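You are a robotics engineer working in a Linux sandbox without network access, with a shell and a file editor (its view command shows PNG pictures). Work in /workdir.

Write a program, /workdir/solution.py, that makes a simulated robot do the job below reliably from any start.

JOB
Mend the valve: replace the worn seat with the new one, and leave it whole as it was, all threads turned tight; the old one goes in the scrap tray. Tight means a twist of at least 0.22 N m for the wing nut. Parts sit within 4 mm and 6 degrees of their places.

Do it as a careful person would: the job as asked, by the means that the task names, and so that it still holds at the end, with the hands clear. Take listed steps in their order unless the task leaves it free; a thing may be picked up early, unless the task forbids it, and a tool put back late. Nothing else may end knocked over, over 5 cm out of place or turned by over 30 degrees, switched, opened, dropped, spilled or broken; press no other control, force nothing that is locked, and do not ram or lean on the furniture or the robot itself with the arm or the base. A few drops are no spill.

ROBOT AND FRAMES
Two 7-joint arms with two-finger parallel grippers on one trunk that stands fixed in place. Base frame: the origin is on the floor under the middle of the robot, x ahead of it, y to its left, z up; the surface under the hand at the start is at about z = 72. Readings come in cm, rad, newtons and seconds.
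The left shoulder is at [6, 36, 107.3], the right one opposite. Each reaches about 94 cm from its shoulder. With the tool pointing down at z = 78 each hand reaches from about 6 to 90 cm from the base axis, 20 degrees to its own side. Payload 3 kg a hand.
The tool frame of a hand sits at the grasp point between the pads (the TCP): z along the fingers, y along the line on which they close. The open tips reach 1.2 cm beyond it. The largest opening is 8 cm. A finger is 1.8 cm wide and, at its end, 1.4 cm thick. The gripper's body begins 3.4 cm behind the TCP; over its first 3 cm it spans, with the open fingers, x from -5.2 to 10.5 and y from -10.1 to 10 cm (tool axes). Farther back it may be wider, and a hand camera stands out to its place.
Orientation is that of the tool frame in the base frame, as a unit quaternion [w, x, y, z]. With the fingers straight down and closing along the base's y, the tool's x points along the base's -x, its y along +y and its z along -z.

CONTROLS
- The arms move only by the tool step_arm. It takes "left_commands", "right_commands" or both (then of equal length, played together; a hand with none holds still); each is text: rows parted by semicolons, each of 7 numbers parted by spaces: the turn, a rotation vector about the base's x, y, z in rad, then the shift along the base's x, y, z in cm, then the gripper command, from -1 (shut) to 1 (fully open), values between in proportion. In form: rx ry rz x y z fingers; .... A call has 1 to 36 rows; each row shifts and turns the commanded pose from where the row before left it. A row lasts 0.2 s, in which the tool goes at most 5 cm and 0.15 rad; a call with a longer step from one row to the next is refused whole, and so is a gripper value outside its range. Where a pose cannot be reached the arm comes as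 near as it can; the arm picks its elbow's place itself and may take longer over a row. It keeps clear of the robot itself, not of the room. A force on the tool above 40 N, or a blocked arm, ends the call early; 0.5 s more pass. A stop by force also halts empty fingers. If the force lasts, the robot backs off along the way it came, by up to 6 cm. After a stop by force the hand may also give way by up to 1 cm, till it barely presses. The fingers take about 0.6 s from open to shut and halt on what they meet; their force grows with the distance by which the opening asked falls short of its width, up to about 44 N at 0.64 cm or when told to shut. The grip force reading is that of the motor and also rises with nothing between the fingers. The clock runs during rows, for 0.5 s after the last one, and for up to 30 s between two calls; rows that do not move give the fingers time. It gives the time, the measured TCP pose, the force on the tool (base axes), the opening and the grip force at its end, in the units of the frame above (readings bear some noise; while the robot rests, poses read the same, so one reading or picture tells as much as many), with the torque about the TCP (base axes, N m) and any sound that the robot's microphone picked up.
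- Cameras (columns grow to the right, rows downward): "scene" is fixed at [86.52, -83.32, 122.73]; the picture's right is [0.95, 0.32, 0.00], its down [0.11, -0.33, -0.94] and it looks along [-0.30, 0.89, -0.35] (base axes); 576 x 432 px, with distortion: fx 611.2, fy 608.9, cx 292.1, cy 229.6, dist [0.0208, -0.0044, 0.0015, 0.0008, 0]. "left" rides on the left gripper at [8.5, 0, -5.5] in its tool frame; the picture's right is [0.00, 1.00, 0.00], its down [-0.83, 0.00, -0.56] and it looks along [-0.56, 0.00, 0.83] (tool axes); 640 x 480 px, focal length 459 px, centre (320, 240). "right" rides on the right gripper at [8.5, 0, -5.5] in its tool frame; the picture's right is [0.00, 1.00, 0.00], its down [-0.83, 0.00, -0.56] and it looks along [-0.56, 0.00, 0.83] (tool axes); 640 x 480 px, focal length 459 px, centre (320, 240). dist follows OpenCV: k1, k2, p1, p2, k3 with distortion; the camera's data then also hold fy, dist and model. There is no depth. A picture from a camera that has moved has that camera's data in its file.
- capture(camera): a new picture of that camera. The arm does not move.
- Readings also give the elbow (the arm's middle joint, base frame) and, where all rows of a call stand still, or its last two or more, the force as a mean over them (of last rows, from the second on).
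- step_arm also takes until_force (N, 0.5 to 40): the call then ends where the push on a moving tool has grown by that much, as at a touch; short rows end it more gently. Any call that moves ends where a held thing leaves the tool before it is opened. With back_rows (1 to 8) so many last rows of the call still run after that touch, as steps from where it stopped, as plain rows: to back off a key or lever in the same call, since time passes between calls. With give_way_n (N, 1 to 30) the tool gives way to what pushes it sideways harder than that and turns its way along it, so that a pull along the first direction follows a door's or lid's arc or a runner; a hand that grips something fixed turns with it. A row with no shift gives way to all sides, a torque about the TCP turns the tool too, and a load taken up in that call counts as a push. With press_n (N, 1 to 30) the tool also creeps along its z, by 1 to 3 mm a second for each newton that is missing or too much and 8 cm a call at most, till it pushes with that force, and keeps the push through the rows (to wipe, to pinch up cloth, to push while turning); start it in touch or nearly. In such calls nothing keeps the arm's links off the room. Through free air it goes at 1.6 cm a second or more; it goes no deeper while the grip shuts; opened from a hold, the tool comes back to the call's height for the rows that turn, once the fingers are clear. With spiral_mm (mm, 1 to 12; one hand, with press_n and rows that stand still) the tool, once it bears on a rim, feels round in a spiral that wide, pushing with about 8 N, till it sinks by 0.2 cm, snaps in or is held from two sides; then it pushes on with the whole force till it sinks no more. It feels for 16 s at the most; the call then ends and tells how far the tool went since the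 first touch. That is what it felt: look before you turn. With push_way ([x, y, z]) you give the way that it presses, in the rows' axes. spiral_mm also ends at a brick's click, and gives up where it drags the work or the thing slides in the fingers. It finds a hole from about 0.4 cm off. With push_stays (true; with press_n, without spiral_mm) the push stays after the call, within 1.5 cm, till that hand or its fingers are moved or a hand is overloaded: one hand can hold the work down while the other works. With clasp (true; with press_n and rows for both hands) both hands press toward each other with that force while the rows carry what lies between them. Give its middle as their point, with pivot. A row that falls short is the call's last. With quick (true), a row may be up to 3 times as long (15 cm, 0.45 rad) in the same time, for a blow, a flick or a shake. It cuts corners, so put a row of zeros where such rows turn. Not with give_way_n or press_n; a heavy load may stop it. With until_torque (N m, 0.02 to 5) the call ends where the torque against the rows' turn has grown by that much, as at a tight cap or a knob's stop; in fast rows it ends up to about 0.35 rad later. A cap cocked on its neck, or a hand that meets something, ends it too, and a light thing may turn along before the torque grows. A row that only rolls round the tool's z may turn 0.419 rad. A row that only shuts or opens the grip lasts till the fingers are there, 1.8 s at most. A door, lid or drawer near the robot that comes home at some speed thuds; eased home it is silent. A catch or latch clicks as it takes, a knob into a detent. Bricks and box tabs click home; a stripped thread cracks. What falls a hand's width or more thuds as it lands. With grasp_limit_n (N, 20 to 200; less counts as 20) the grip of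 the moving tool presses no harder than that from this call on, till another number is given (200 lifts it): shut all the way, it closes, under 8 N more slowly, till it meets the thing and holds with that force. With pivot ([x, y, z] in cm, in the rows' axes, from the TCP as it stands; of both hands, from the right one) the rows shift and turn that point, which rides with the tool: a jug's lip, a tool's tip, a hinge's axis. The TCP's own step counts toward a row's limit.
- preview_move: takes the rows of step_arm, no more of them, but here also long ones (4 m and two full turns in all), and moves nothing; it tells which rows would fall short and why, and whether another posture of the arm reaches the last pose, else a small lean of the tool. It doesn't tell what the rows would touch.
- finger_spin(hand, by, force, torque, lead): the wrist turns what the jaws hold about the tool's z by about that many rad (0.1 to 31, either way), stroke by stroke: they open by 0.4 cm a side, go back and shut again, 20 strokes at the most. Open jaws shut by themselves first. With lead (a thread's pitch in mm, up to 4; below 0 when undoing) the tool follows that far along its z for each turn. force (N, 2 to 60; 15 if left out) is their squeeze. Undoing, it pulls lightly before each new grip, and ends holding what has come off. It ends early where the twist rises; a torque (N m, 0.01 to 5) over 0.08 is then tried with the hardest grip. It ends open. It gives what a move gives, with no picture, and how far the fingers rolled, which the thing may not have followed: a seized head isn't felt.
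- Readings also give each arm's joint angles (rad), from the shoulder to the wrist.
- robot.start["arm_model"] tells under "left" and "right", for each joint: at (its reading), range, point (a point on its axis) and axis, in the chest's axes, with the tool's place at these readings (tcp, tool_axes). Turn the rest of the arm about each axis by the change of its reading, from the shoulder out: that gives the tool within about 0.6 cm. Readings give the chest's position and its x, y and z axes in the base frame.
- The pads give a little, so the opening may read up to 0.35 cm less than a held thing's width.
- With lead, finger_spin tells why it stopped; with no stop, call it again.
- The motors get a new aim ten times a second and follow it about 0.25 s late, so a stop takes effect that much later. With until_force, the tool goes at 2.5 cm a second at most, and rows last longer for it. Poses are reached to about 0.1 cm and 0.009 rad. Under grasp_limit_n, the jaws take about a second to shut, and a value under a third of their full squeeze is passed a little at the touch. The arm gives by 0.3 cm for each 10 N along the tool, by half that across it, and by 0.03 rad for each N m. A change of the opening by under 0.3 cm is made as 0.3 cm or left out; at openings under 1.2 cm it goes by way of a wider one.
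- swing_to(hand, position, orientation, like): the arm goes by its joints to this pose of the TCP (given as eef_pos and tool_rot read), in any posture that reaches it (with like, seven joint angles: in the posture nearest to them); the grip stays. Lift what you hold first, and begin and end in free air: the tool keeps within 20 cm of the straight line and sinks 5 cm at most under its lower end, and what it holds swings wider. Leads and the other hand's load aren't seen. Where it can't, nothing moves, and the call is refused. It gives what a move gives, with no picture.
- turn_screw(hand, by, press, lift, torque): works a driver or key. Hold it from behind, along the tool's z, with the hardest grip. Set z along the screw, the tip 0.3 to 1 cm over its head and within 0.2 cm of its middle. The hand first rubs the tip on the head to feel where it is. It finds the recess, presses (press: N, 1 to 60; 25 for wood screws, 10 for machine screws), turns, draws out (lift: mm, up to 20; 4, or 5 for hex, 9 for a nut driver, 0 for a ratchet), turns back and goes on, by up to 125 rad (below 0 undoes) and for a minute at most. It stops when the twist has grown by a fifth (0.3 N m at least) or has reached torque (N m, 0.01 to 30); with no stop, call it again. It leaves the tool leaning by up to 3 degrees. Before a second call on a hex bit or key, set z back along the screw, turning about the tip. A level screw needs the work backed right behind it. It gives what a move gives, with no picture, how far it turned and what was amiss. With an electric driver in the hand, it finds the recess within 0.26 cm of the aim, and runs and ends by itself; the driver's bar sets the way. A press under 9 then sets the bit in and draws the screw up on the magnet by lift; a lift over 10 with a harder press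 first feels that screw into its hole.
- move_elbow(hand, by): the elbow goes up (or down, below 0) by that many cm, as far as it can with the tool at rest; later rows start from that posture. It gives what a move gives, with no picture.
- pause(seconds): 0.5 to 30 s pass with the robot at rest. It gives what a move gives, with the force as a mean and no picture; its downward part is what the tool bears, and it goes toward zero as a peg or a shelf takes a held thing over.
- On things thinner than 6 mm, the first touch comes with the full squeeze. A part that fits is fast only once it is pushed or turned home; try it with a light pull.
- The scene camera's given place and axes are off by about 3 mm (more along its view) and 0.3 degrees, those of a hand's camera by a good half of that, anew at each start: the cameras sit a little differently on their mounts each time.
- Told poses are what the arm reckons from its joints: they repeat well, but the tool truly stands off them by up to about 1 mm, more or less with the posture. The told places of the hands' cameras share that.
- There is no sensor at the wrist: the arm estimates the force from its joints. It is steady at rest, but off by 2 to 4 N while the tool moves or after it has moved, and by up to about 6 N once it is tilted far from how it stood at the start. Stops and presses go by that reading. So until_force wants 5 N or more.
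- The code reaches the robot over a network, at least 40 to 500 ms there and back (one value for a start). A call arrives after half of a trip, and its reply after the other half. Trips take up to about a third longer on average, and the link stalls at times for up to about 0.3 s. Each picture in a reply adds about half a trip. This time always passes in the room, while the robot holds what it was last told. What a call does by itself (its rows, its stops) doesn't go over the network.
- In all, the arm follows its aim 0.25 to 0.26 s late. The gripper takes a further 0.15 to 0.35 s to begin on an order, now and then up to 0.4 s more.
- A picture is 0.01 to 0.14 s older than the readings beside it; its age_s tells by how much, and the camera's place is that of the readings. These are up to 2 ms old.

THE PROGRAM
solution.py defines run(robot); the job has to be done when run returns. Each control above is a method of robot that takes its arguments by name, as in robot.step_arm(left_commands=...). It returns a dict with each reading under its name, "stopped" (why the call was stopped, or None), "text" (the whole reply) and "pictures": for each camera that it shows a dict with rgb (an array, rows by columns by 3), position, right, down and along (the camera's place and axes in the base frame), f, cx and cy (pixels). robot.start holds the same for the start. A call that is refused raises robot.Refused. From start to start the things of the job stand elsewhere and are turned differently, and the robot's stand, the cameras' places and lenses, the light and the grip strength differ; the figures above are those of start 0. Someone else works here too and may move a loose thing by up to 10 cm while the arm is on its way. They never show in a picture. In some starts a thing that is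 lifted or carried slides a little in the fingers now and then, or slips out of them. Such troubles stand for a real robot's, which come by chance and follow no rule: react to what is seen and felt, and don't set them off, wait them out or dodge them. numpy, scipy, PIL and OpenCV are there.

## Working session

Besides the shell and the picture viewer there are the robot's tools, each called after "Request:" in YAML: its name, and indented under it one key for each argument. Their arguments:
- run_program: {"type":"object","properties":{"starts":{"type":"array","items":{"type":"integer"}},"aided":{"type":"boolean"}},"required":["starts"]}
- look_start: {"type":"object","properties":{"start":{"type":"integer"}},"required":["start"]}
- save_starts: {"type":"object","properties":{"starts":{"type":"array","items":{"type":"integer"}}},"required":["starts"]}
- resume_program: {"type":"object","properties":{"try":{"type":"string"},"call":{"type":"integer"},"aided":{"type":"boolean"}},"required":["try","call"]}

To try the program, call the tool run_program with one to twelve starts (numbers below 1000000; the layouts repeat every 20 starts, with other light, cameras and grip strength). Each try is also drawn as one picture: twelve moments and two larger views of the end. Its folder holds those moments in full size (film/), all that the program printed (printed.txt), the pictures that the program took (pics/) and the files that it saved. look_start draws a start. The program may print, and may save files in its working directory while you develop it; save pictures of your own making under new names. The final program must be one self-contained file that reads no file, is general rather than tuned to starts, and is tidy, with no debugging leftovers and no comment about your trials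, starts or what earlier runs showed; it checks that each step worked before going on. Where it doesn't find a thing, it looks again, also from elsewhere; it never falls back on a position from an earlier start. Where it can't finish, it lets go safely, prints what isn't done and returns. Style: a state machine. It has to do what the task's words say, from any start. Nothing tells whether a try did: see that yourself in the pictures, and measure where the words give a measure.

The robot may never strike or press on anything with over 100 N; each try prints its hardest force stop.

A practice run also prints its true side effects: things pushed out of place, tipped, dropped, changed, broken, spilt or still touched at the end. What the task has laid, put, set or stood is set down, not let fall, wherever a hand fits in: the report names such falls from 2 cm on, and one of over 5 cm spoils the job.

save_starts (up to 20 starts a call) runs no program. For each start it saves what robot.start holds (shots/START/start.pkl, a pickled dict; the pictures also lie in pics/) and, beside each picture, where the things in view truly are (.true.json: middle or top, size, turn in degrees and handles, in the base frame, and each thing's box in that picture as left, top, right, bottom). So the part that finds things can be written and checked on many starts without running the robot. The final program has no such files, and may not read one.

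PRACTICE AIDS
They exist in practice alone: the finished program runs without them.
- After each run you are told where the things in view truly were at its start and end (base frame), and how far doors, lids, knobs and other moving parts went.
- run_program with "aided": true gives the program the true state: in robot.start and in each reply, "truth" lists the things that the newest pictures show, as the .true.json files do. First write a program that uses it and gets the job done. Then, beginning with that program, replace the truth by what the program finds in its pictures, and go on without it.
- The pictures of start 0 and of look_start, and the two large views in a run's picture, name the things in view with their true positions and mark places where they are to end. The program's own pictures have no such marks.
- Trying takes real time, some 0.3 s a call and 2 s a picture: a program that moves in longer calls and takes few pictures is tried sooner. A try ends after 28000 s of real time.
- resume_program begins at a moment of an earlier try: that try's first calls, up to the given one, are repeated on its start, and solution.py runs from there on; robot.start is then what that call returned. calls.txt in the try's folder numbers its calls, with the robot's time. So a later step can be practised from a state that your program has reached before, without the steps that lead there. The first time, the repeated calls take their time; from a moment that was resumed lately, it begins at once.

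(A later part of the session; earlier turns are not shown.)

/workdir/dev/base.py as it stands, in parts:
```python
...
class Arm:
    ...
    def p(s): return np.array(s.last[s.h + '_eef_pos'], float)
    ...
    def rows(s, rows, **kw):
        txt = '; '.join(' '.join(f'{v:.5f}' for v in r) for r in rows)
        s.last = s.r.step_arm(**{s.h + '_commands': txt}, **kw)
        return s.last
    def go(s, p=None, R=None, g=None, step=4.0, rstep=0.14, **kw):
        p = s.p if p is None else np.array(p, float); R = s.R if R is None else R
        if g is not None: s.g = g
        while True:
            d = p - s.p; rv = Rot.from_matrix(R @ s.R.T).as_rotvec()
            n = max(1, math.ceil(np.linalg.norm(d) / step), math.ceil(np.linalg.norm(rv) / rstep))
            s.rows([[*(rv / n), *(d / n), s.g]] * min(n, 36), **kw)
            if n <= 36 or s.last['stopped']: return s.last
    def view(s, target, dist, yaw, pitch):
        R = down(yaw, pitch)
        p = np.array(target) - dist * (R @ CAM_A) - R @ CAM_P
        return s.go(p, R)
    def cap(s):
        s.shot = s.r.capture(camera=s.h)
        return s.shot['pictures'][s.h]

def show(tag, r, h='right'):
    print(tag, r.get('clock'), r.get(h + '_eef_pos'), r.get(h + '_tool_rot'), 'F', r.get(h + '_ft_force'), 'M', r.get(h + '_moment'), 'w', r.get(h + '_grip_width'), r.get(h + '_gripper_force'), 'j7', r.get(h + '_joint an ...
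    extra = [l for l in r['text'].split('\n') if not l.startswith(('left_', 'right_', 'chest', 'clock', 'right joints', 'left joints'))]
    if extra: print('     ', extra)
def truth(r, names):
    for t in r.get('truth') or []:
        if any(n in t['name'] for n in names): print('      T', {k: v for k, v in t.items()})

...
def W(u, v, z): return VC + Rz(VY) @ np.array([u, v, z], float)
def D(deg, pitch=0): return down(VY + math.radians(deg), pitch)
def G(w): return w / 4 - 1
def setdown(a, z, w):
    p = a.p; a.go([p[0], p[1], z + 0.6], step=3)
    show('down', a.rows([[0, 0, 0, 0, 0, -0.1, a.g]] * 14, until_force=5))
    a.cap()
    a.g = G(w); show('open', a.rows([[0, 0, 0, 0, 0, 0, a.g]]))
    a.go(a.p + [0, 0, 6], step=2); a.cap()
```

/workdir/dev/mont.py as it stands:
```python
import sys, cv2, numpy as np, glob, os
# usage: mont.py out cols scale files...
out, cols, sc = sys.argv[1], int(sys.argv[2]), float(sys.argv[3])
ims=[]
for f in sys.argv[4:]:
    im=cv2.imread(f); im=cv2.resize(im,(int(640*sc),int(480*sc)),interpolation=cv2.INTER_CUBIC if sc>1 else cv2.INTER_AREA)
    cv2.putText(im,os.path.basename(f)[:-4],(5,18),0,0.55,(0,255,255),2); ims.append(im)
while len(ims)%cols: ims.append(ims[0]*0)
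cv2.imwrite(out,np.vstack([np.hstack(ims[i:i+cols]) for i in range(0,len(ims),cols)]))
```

View /workdir/tmp/a.png

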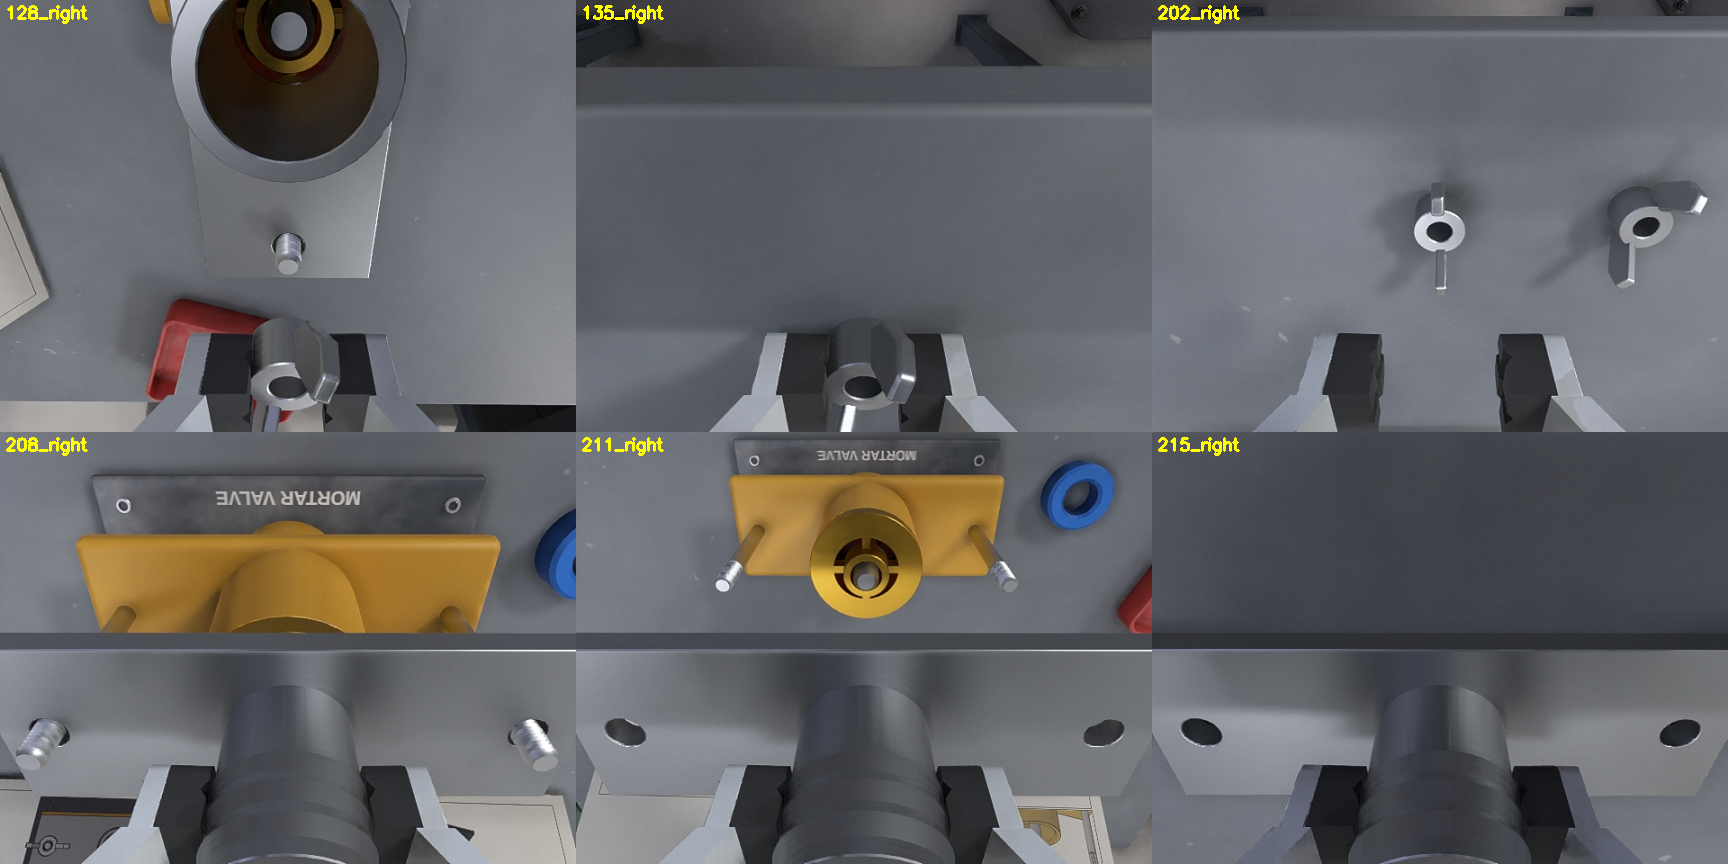

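View /workdir/tmp/b.png

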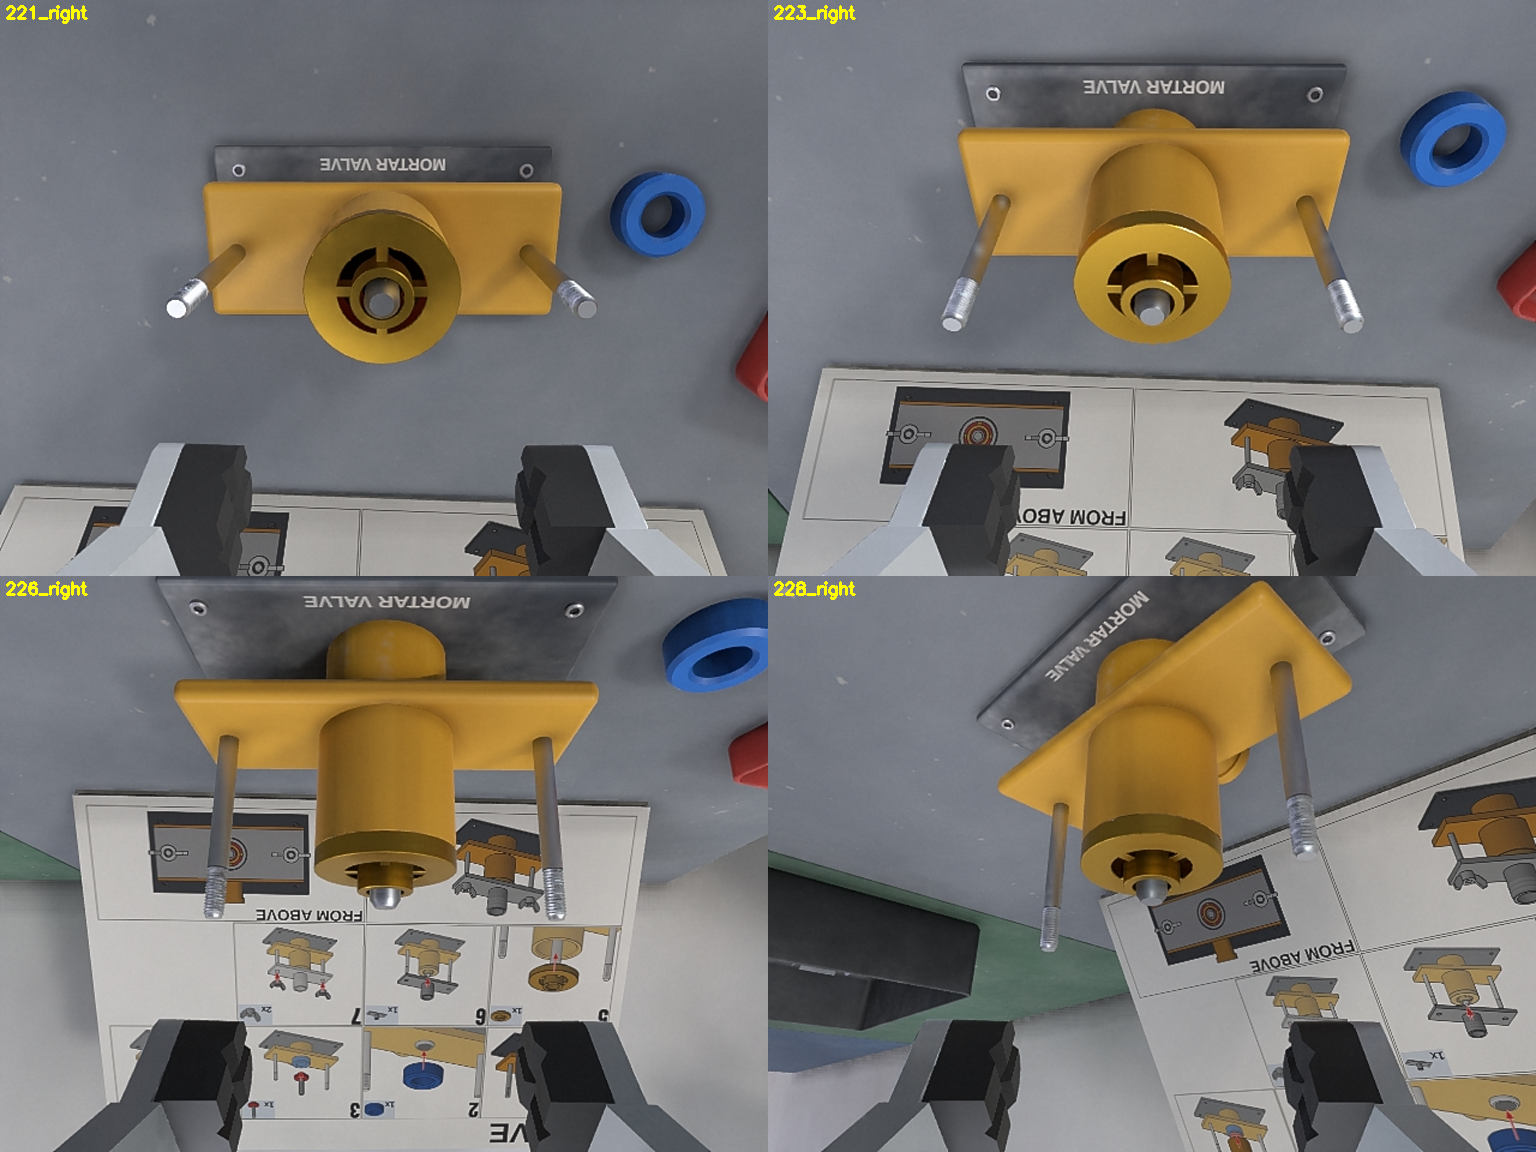

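```bash
cd /workdir; tail -2 runs/006_start0/calls.txt; cat > dev/e5.py <<'EOF'
def run(robot):
    a = Arm(robot, 'right'); a.last = robot.step_arm(right_commands='0 0 0 0 0 0 1'); a.g = 1
    H = 35
    def take(z, w, name):
        a.go(W(0, 0, 90), D(H), g=G(w)); a.cap()
        show('pre', a.go(W(0, 0, z), step=1, until_force=8)); show('shut', a.go(g=-1, grasp_limit_n=200)); a.cap()
        show('lift', a.go(W(0, 0, 93), step=1, until_force=12)); a.cap(); truth(a.shot, [name])
    def looks():
        a.go(a.p * [1, 1, 0] + [0, 0, 93])
        for yy, pp, d in ((90, -0.1, 18), (90, 0.7, 20)):
            a.view(W(0, 0, 79), d, VY + math.radians(yy), pp); a.cap()
        a.go(W(0, 0, 92), D(H))
    take(82.85, 7, 'guide')
    a.go(W(3, -13, 93), D(90)); setdown(a, 73.85, 7); truth(a.shot, ['guide'])
    looks()
    take(80.3, 7, 'barrel')
    a.go(W(17, -5, 93), D(90)); setdown(a, 75.8, 7); truth(a.shot, ['barrel'])
    looks()
    take(82.5, 3, 'poppet')
    a.go(W(6, -22, 93), D(90)); a.cap(); setdown(a, 77.2, 3); truth(a.shot, ['poppet'])
    a.view(W(6, -22, 74), 18, VY + math.radians(90), 0.5); a.cap(); truth(a.shot, ['poppet'])
    looks()
    take(77.85, 5.6, 'worn')
    a.go([51.5, 7, 93], D(70)); setdown(a, 73.75, 5.4); truth(a.shot, ['worn'])
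    looks()
EOF
cat dev/base.py dev/e5.py > solution.py
```

```text
189 340.2 s capture
190 342.6 s step_arm
```

Request:
resume_program:
  try: "006_start0"
  call: 190
  aided: true

```text
start 0: the program ran to its end; ended at 472 s after 84 calls; force stops 0; side effects: none; picture: runs/007_start0/film.png
truly, at the start (base frame, cm): new seat middle [56.4, -5.6, 72.8], turned -79.0 degrees; valve barrel middle [67.1, -14.8, 79.0], turned -45.0 degrees; stem guide middle [67.1, -14.8, 82.0], turned -45.0 degrees; outlet cover middle [67.1, -14.8, 84.9], turned -45.0 degrees; wing nut middle [62.4, -10.1, 84.3], turned -45.0 degrees; wing nut middle [71.8, -19.4, 84.3], turned -45.0 degrees; scrap top [51.5, 7.0, 72.4], turned -64.0 degrees; scrap tray middle [51.5, 7.0, 73.2], turned -64.0 degrees
truly, at the end (base frame, cm): new seat middle [56.4, -5.6, 72.8], turned -79.0 degrees; valve poppet middle [55.8, -34.7, 75.2], turned 2.0 degrees; valve barrel middle [75.6, -30.3, 74.5], turned 10.0 degrees; stem guide middle [60.2, -26.1, 73.0], turned 10.0 degrees; wing nut middle [43.8, -21.1, 73.2], turned 22.0 degrees; wing nut middle [48.9, -26.0, 73.2], turned 45.0 degrees; worn seat middle [51.5, 7.0, 73.2], turned -11.0 degrees; scrap top [51.5, 7.0, 72.4], turned -64.0 degrees; leaflet middle [86.6, 2.4, 85.3], turned -47.0 degrees; scrap tray middle [51.5, 7.0, 73.2], turned -64.0 degrees
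F [-0.7, -0.8, 1.6] M [0.04, -0.1, 0.16] w 1.15 44.0 j7 0.192 STOP None
lift 416.6 [67.08, -14.84, 92.96] [0.0, 0.088, 0.996, 0.004] F [1.3, -0.4, -1.7] M [-0.14, 0.16, -0.02] w 1.12 43.9 j7 0.258 STOP None
      T {'name': 'valve poppet', 'centre': [67.1, -14.8, 90.9], 'size': [3.4, 3.4, 6.4], 'yaw': -45.0, 'tilt': 0, 'foot_top_z': [87.7, 94.1]}
down 423.1 [56.37, -34.44, 79.64] [0.006, -0.383, 0.924, -0.002] F [-0.2, -0.2, 2.3] M [-0.17, 0.09, 0.09] w 0.0 33.6 j7 -1.112 STOP stopped in row 4 (right hand): the force on the tool changed by as much as was asked; the commanded pose now lies on the row's line, as far along as the tool got
      ["stopped in row 4 (right hand): the force on the tool changed by as much as was asked; the commanded pose now lies on the row's line, as far along as the tool got"]
open 424.7 [56.3, -34.47, 79.6] [0.006, -0.383, 0.924, -0.002] F [0.1, 0.3, 0.2] M [-0.16, 0.0, 0.11] w 3.01 0.0 j7 -1.112 STOP None
      T {'name': 'valve poppet', 'centre': [55.8, -34.7, 75.2], 'size': [3.4, 3.4, 6.4], 'yaw': 2.0, 'tilt': 0, 'foot_top_z': [72.0, 78.4]}
      T {'name': 'valve poppet', 'centre': [55.8, -34.7, 75.2], 'size': [3.4, 3.4, 6.4], 'yaw': 2.0, 'tilt': 0, 'foot_top_z': [72.0, 78.4]}
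pre 444.5 [67.14, -14.79, 77.95] [-0.001, 0.085, 0.996, 0.003] F [0.6, -1.5, 1.8] M [-0.06, 0.01, 0.21] w 5.61 0.1 j7 0.241 STOP None
shut 445.8 [67.14, -14.79, 77.9] [-0.001, 0.085, 0.996, 0.003] F [0.8, -1.4, 1.8] M [-0.07, 0.04, 0.23] w 4.09 44.2 j7 0.241 STOP None
lift 452.9 [67.07, -14.8, 92.91] [-0.001, 0.085, 0.996, 0.003] F [1.6, 1.1, -1.7] M [-0.18, 0.04, -0.03] w 4.09 44.4 j7 0.319 STOP None
      T {'name': 'worn seat', 'centre': [67.0, -14.8, 92.3], 'size': [4.2, 4.2, 1.6], 'yaw': -45.0, 'tilt': 0, 'foot_top_z': [91.5, 93.1]}
down 459.6 [51.57, 7.01, 73.81] [0.003, -0.213, 0.977, 0.0] F [0.2, 0.4, 1.6] M [-0.22, 0.01, 0.19] w 4.09 43.6 j7 0.148 STOP stopped in row 8 (right hand): the force on the tool changed by as much as was asked; the commanded pose now lies on the row's line, as far along as the tool got
      ["stopped in row 8 (right hand): the force on the tool changed by as much as was asked; the commanded pose now lies on the row's line, as far along as the tool got"]
open 461.1 [51.56, 7.02, 73.81] [0.003, -0.213, 0.977, 0.0] F [0.1, 0.4, 1.3] M [-0.22, -0.01, 0.18] w 5.39 0.1 j7 0.15 STOP None
      T {'name': 'worn seat', 'centre': [51.5, 7.0, 73.2], 'size': [4.2, 4.2, 1.6], 'yaw': -11.0, 'tilt': 0, 'foot_top_z': [72.4, 74.0]}
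```

```bash
cd /workdir; R=$(ls -d runs/* | tail -1); echo $R; grep -v '^      \["stopped' $R/printed.txt | cut -c1-170 ; ls $R/pics/*.png | xargs -n1 basename | tr '\n' ' '
```

```text
runs/007_start0
pre 345.6 [67.03, -14.81, 82.86] [0.0, 0.087, 0.996, -0.003] F [-0.9, 0.0, 0.4] M [-0.05, 0.0, 0.15] w 6.97 0.1 j7 0.154 STOP None
shut 347.4 [67.02, -14.79, 82.89] [0.0, 0.086, 0.996, -0.002] F [-1.2, -0.1, 0.5] M [0.05, -0.04, 0.13] w 5.52 44.0 j7 0.152 STOP None
lift 352.6 [67.09, -14.7, 92.99] [0.0, 0.086, 0.996, -0.002] F [0.9, -1.0, -2.5] M [0.03, -0.01, 0.11] w 5.52 43.2 j7 0.223 STOP None
      T {'name': 'stem guide', 'centre': [67.2, -14.7, 92.1], 'size': [5.6, 5.6, 2.1], 'yaw': -45.0, 'tilt': 0, 'foot_top_z': [91.1, 93.2]}
down 359.5 [60.13, -26.17, 73.91] [-0.001, -0.383, 0.924, 0.002] F [1.0, -0.9, 0.3] M [-0.01, -0.02, 0.24] w 5.52 43.5 j7 -1.035 STOP stopped in row 8 (right hand): the f
open 360.9 [60.13, -26.17, 73.91] [-0.001, -0.383, 0.924, 0.002] F [1.2, -0.9, 0.3] M [0.0, 0.02, 0.25] w 7.01 0.0 j7 -1.035 STOP None
      T {'name': 'stem guide', 'centre': [60.2, -26.1, 73.0], 'size': [5.6, 5.6, 2.1], 'yaw': 10.0, 'tilt': 0, 'foot_top_z': [72.0, 74.1]}
pre 378.2 [67.13, -14.73, 80.27] [0.001, 0.084, 0.997, 0.001] F [-0.4, -0.6, 1.1] M [0.11, -0.09, 0.21] w 7.01 0.1 j7 0.154 STOP None
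shut 380.0 [67.13, -14.75, 80.27] [0.002, 0.084, 0.997, 0.001] F [-0.6, -0.7, 1.4] M [0.05, -0.14, 0.22] w 5.49 44.1 j7 0.155 STOP None
lift 386.1 [67.11, -14.76, 93.06] [0.001, 0.084, 0.996, 0.001] F [0.3, -0.6, -3.4] M [0.01, 0.13, -0.05] w 5.49 44.0 j7 0.241 STOP None
      T {'name': 'valve barrel', 'centre': [67.1, -14.7, 91.8], 'size': [5.6, 5.6, 5.0], 'yaw': -45.0, 'tilt': 0, 'foot_top_z': [89.3, 94.3]}
down 392.9 [75.61, -30.34, 75.78] [0.0, -0.383, 0.924, 0.0] F [0.9, -0.9, 1.0] M [0.25, -0.07, 0.15] w 5.49 44.3 j7 -0.965 STOP stopped in row 9 (right hand): the force o
open 394.5 [75.61, -30.34, 75.78] [0.0, -0.383, 0.924, 0.0] F [0.5, -0.9, 0.8] M [0.21, -0.04, 0.16] w 6.97 0.1 j7 -0.963 STOP None
      T {'name': 'valve barrel', 'centre': [75.6, -30.3, 74.5], 'size': [5.6, 5.6, 5.0], 'yaw': 10.0, 'tilt': 0, 'foot_top_z': [72.0, 77.0]}
pre 410.1 [67.12, -14.83, 82.49] [0.0, 0.088, 0.996, 0.004] F [-0.8, -0.8, 1.4] M [0.05, -0.1, 0.16] w 2.98 0.0 j7 0.19 STOP None
shut 411.4 [67.13, -14.83, 82.51] [0.001, 0.088, 0.996, 0.004] F [-0.7, -0.8, 1.6] M [0.04, -0.1, 0.16] w 1.15 44.0 j7 0.192 STOP None
lift 416.6 [67.08, -14.84, 92.96] [0.0, 0.088, 0.996, 0.004] F [1.3, -0.4, -1.7] M [-0.14, 0.16, -0.02] w 1.12 43.9 j7 0.258 STOP None
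      T {'name': 'valve poppet', 'centre': [67.1, -14.8, 90.9], 'size': [3.4, 3.4, 6.4], 'yaw': -45.0, 'tilt': 0, 'foot_top_z': [87.7, 94.1]}
down 423.1 [56.37, -34.44, 79.64] [0.006, -0.383, 0.924, -0.002] F [-0.2, -0.2, 2.3] M [-0.17, 0.09, 0.09] w 0.0 33.6 j7 -1.112 STOP stopped in row 4 (right hand): the fo
open 424.7 [56.3, -34.47, 79.6] [0.006, -0.383, 0.924, -0.002] F [0.1, 0.3, 0.2] M [-0.16, 0.0, 0.11] w 3.01 0.0 j7 -1.112 STOP None
      T {'name': 'valve poppet', 'centre': [55.8, -34.7, 75.2], 'size': [3.4, 3.4, 6.4], 'yaw': 2.0, 'tilt': 0, 'foot_top_z': [72.0, 78.4]}
      T {'name': 'valve poppet', 'centre': [55.8, -34.7, 75.2], 'size': [3.4, 3.4, 6.4], 'yaw': 2.0, 'tilt': 0, 'foot_top_z': [72.0, 78.4]}
pre 444.5 [67.14, -14.79, 77.95] [-0.001, 0.085, 0.996, 0.003] F [0.6, -1.5, 1.8] M [-0.06, 0.01, 0.21] w 5.61 0.1 j7 0.241 STOP None
shut 445.8 [67.14, -14.79, 77.9] [-0.001, 0.085, 0.996, 0.003] F [0.8, -1.4, 1.8] M [-0.07, 0.04, 0.23] w 4.09 44.2 j7 0.241 STOP None
lift 452.9 [67.07, -14.8, 92.91] [-0.001, 0.085, 0.996, 0.003] F [1.6, 1.1, -1.7] M [-0.18, 0.04, -0.03] w 4.09 44.4 j7 0.319 STOP None
      T {'name': 'worn seat', 'centre': [67.0, -14.8, 92.3], 'size': [4.2, 4.2, 1.6], 'yaw': -45.0, 'tilt': 0, 'foot_top_z': [91.5, 93.1]}
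down 459.6 [51.57, 7.01, 73.81] [0.003, -0.213, 0.977, 0.0] F [0.2, 0.4, 1.6] M [-0.22, 0.01, 0.19] w 4.09 43.6 j7 0.148 STOP stopped in row 8 (right hand): the force on 
open 461.1 [51.56, 7.02, 73.81] [0.003, -0.213, 0.977, 0.0] F [0.1, 0.4, 1.3] M [-0.22, -0.01, 0.18] w 5.39 0.1 j7 0.15 STOP None
      T {'name': 'worn seat', 'centre': [51.5, 7.0, 73.2], 'size': [4.2, 4.2, 1.6], 'yaw': -11.0, 'tilt': 0, 'foot_top_z': [72.4, 74.0]}
234_right.png 237_right.png 239_right.png 243_right.png 247_right.png 250_right.png 252_right.png 255_right.png 259_right.png 261_right.png 265_right.png 268_right.png 271_right.png 274_right.png 277_right.png 280_right.png 282_right.png 284_right.png 288_right.png 291_right.png 293_right.png 296_right.png 298_right.png 301_right.png 305_right.png 307_right.png 311_right.png 314_right.png 317_right.png 319_right.png 
```

```bash
cd /workdir; P=runs/007_start0/pics; python3 dev/mont.py tmp/a.png 4 0.75 $(for i in 237 239 250 252 259 261 271 274 280 282 284 288 291 296 305 317; do echo $P/${i}_right.png; done); python3 dev/mont.py tmp/b.png 2 1.2 $(for i in 274 293 298 319; do echo $P/${i}_right.png; done)
```

```text
(no output)
```

View /workdir/tmp/a.png

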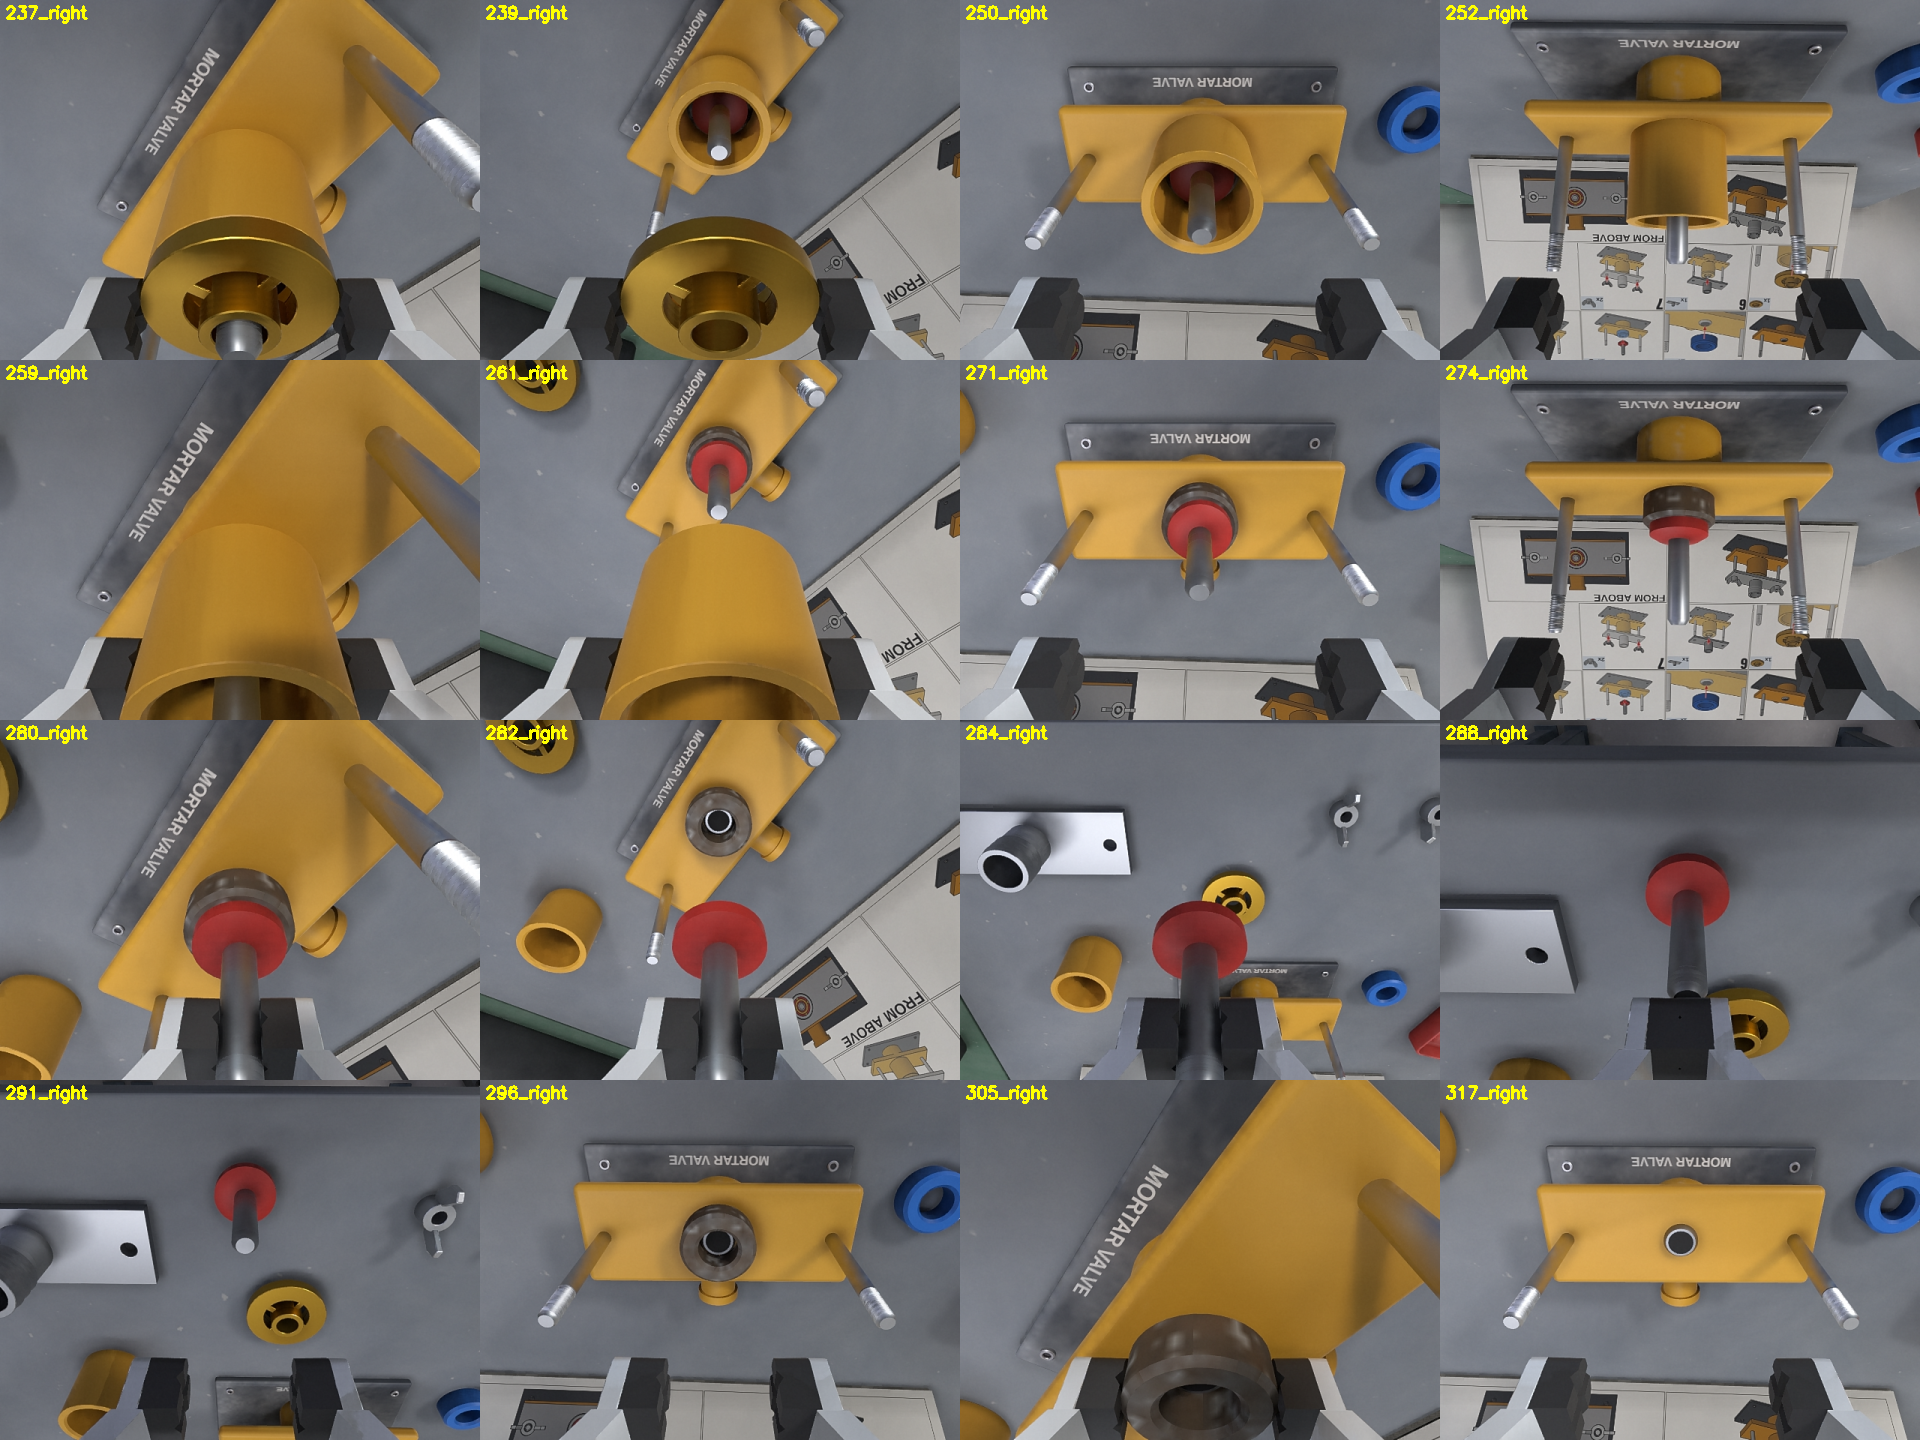

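View /workdir/tmp/b.png

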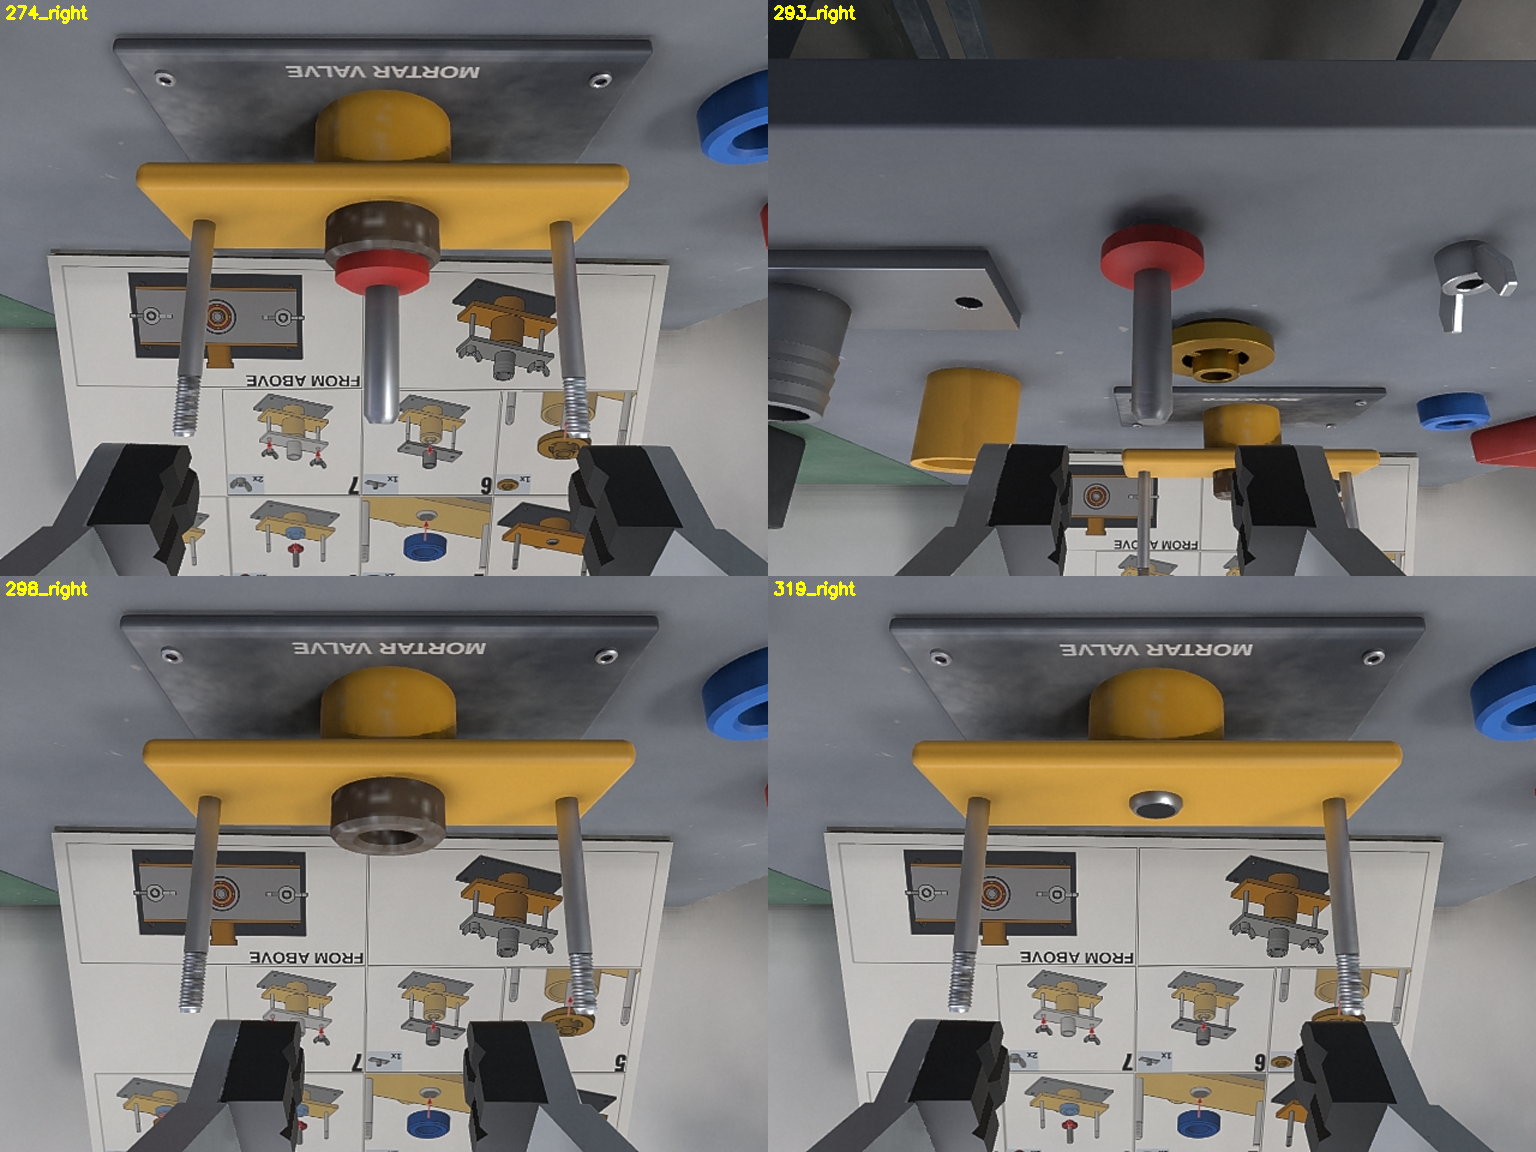

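```bash
cd /workdir; tail -1 runs/007_start0/calls.txt; cat > dev/e6.py <<'EOF'
def run(robot):
    a = Arm(robot, 'right'); a.last = robot.step_arm(right_commands='0 0 0 0 0 0 1'); a.g = 1
    def put(src, h0, z0, w, z1, h1, name, u=0, depth=1.5):
        a.go([*a.p[:2], 93]); a.go([*src, 93], D(h0), g=G(w)); a.go([*src, z0 + 7]); a.cap()
        show('pre', a.go([*src, z0], step=1, until_force=8)); show('shut', a.go(g=-1, grasp_limit_n=200)); a.cap()
        show('lift', a.go([*src, 93], step=2)); show('carry', a.go(W(u, 0, 93), D(h1))); a.cap()
        show('hover', a.go(W(u, 0, z1 + depth + 0.6), D(h1), step=2)); a.cap(); truth(a.shot, [name])
        if name == 'nut': return
        show('ins', a.rows([[0, 0, 0, 0, 0, -0.3, -1]] * int((depth + 1.2) / 0.3), until_force=7)); print('   want', z1); a.cap()
        a.g = G(w); a.rows([[0, 0, 0, 0, 0, 0, a.g]]); a.go([*a.p[:2], 93], step=2); a.cap(); truth(a.shot, [name])
    put([56.4, -5.6], 0, 73.4, 5.6, 77.9, 35, 'new seat', depth=0.6)
    put([55.8, -34.7], 90, 76.6, 3, 81.9, 35, 'poppet', depth=0.9)
    put([75.6, -30.3], 90, 75.8, 7, 80.3, 35, 'barrel', depth=7.3)
    put([60.2, -26.1], 90, 73.85, 7, 82.85, 35, 'guide', depth=2.7)
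    put([68.4, -41.7], 90, 75.5, 5, 85.8, 90, 'cover', depth=1.9)
    put([48.9, -26.0], 90, 73.35, 3.2, 84.45, 180, 'nut', u=6.6, depth=1.0)
EOF
cat dev/base.py dev/e6.py > solution.py
```

```text
274 471.7 s step_arm
```

Request:
resume_program:
  try: "007_start0"
  call: 274
  aided: true

```text
start 0: the program ran to its end; ended at 613 s after 98 calls; force stops 0; side effects: cv nut1 is still touched; picture: runs/008_start0/film.png
truly, at the start (base frame, cm): new seat middle [56.4, -5.6, 72.8], turned -79.0 degrees; valve barrel middle [67.1, -14.8, 79.0], turned -45.0 degrees; stem guide middle [67.1, -14.8, 82.0], turned -45.0 degrees; outlet cover middle [67.1, -14.8, 84.9], turned -45.0 degrees; wing nut middle [62.4, -10.1, 84.3], turned -45.0 degrees; wing nut middle [71.8, -19.4, 84.3], turned -45.0 degrees; scrap top [51.5, 7.0, 72.4], turned -64.0 degrees; scrap tray middle [51.5, 7.0, 73.2], turned -64.0 degrees
truly, at the end (base frame, cm): new seat middle [50.4, -6.6, 72.8], turned -73.0 degrees; valve barrel middle [67.1, -14.7, 79.0], turned -45.0 degrees; stem guide middle [67.2, -14.7, 82.0], turned -48.0 degrees; outlet cover middle [67.1, -14.7, 84.9], turned -45.0 degrees; wing nut middle [43.8, -21.1, 73.2], turned 22.0 degrees; wing nut middle [71.9, -19.5, 86.0], turned 135.0 degrees; worn seat middle [51.4, 7.2, 73.2], turned -11.0 degrees; leaflet middle [86.6, 2.4, 85.3], turned -47.0 degrees; scrap tray middle [51.5, 7.0, 73.2], turned -64.0 degrees
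], 'size': [5.6, 5.6, 2.1], 'yaw': -48.0, 'tilt': 0, 'foot_top_z': [81.0, 83.1]}
pre 580.2 [68.4, -41.65, 75.44] [0.002, -0.382, 0.924, -0.001] F [0.9, -0.2, 2.0] M [-0.02, -0.03, 0.12] w 4.99 0.0 j7 -1.112 STOP None
shut 582.0 [68.37, -41.65, 75.43] [0.002, -0.382, 0.924, -0.001] F [-1.3, -0.2, 6.6] M [0.47, 0.34, 0.25] w 3.47 44.1 j7 -1.112 STOP None
lift 584.8 [68.37, -41.76, 92.98] [0.0, -0.383, 0.924, -0.001] F [1.8, -1.0, -3.3] M [0.05, 0.08, -0.05] w 3.47 43.5 j7 -1.019 STOP None
carry 586.9 [67.13, -14.91, 92.93] [0.001, -0.381, 0.925, -0.002] F [-0.9, -1.6, -3.0] M [0.12, 0.01, -0.02] w 3.47 44.3 j7 -0.559 STOP None
hover 588.5 [67.12, -14.72, 88.41] [0.001, -0.383, 0.924, 0.003] F [1.1, 0.0, -1.4] M [-0.06, 0.07, 0.05] w 3.47 44.0 j7 -0.579 STOP None
      T {'name': 'outlet cover', 'centre': [67.1, -14.7, 87.6], 'size': [16.0, 5.6, 5.2], 'yaw': -45.0, 'tilt': 0, 'foot_top_z': [84.9, 90.2]}
ins 591.6 [67.14, -14.67, 85.75] [0.0, -0.383, 0.924, 0.003] F [1.5, -0.9, -1.7] M [0.09, 0.26, 0.2] w 3.47 43.2 j7 -0.586 STOP stopped in row 10 (right hand): the force on the tool changed by as much as was asked; the commanded pose now lies on the row's line, as far along as the tool got
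      ["stopped in row 10 (right hand): the force on the tool changed by as much as was asked; the commanded pose now lies on the row's line, as far along as the tool got"]
   want 85.8
      T {'name': 'outlet cover', 'centre': [67.1, -14.7, 84.9], 'size': [16.0, 5.6, 5.2], 'yaw': -45.0, 'tilt': 0, 'foot_top_z': [82.3, 87.5]}
pre 603.0 [49.01, -25.87, 73.27] [-0.001, -0.383, 0.924, -0.001] F [-0.5, -1.3, 0.9] M [0.23, -0.01, 0.12] w 3.19 0.1 j7 -0.833 STOP None
shut 604.3 [49.02, -25.88, 73.35] [0.0, -0.383, 0.924, -0.001] F [-0.6, -1.2, 0.7] M [0.16, -0.06, 0.23] w 1.71 44.0 j7 -0.833 STOP None
lift 607.3 [48.9, -26.03, 93.03] [-0.001, -0.383, 0.924, -0.001] F [1.2, -0.9, -1.6] M [0.07, 0.08, 0.12] w 1.71 43.9 j7 -0.515 STOP None
carry 610.4 [71.81, -19.42, 93.05] [0.001, 0.924, -0.383, 0.001] F [-0.5, -0.8, -0.4] M [-0.09, -0.14, 0.08] w 1.71 44.2 j7 -2.182 STOP None
hover 612.2 [71.83, -19.46, 86.06] [-0.001, 0.925, -0.38, -0.003] F [0.8, -0.5, 0.1] M [0.07, 0.02, 0.21] w 1.71 44.2 j7 -2.22 STOP None
      T {'name': 'wing nut', 'centre': [43.8, -21.1, 73.2], 'size': [4.2, 1.8, 2.5], 'yaw': 22.0, 'tilt': 0, 'foot_top_z': [72.0, 74.5]}
      T {'name': 'wing nut', 'centre': [71.9, -19.5, 86.0], 'size': [4.2, 1.8, 2.5], 'yaw': 135.0, 'tilt': 0, 'foot_top_z': [84.7, 87.3]}
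```

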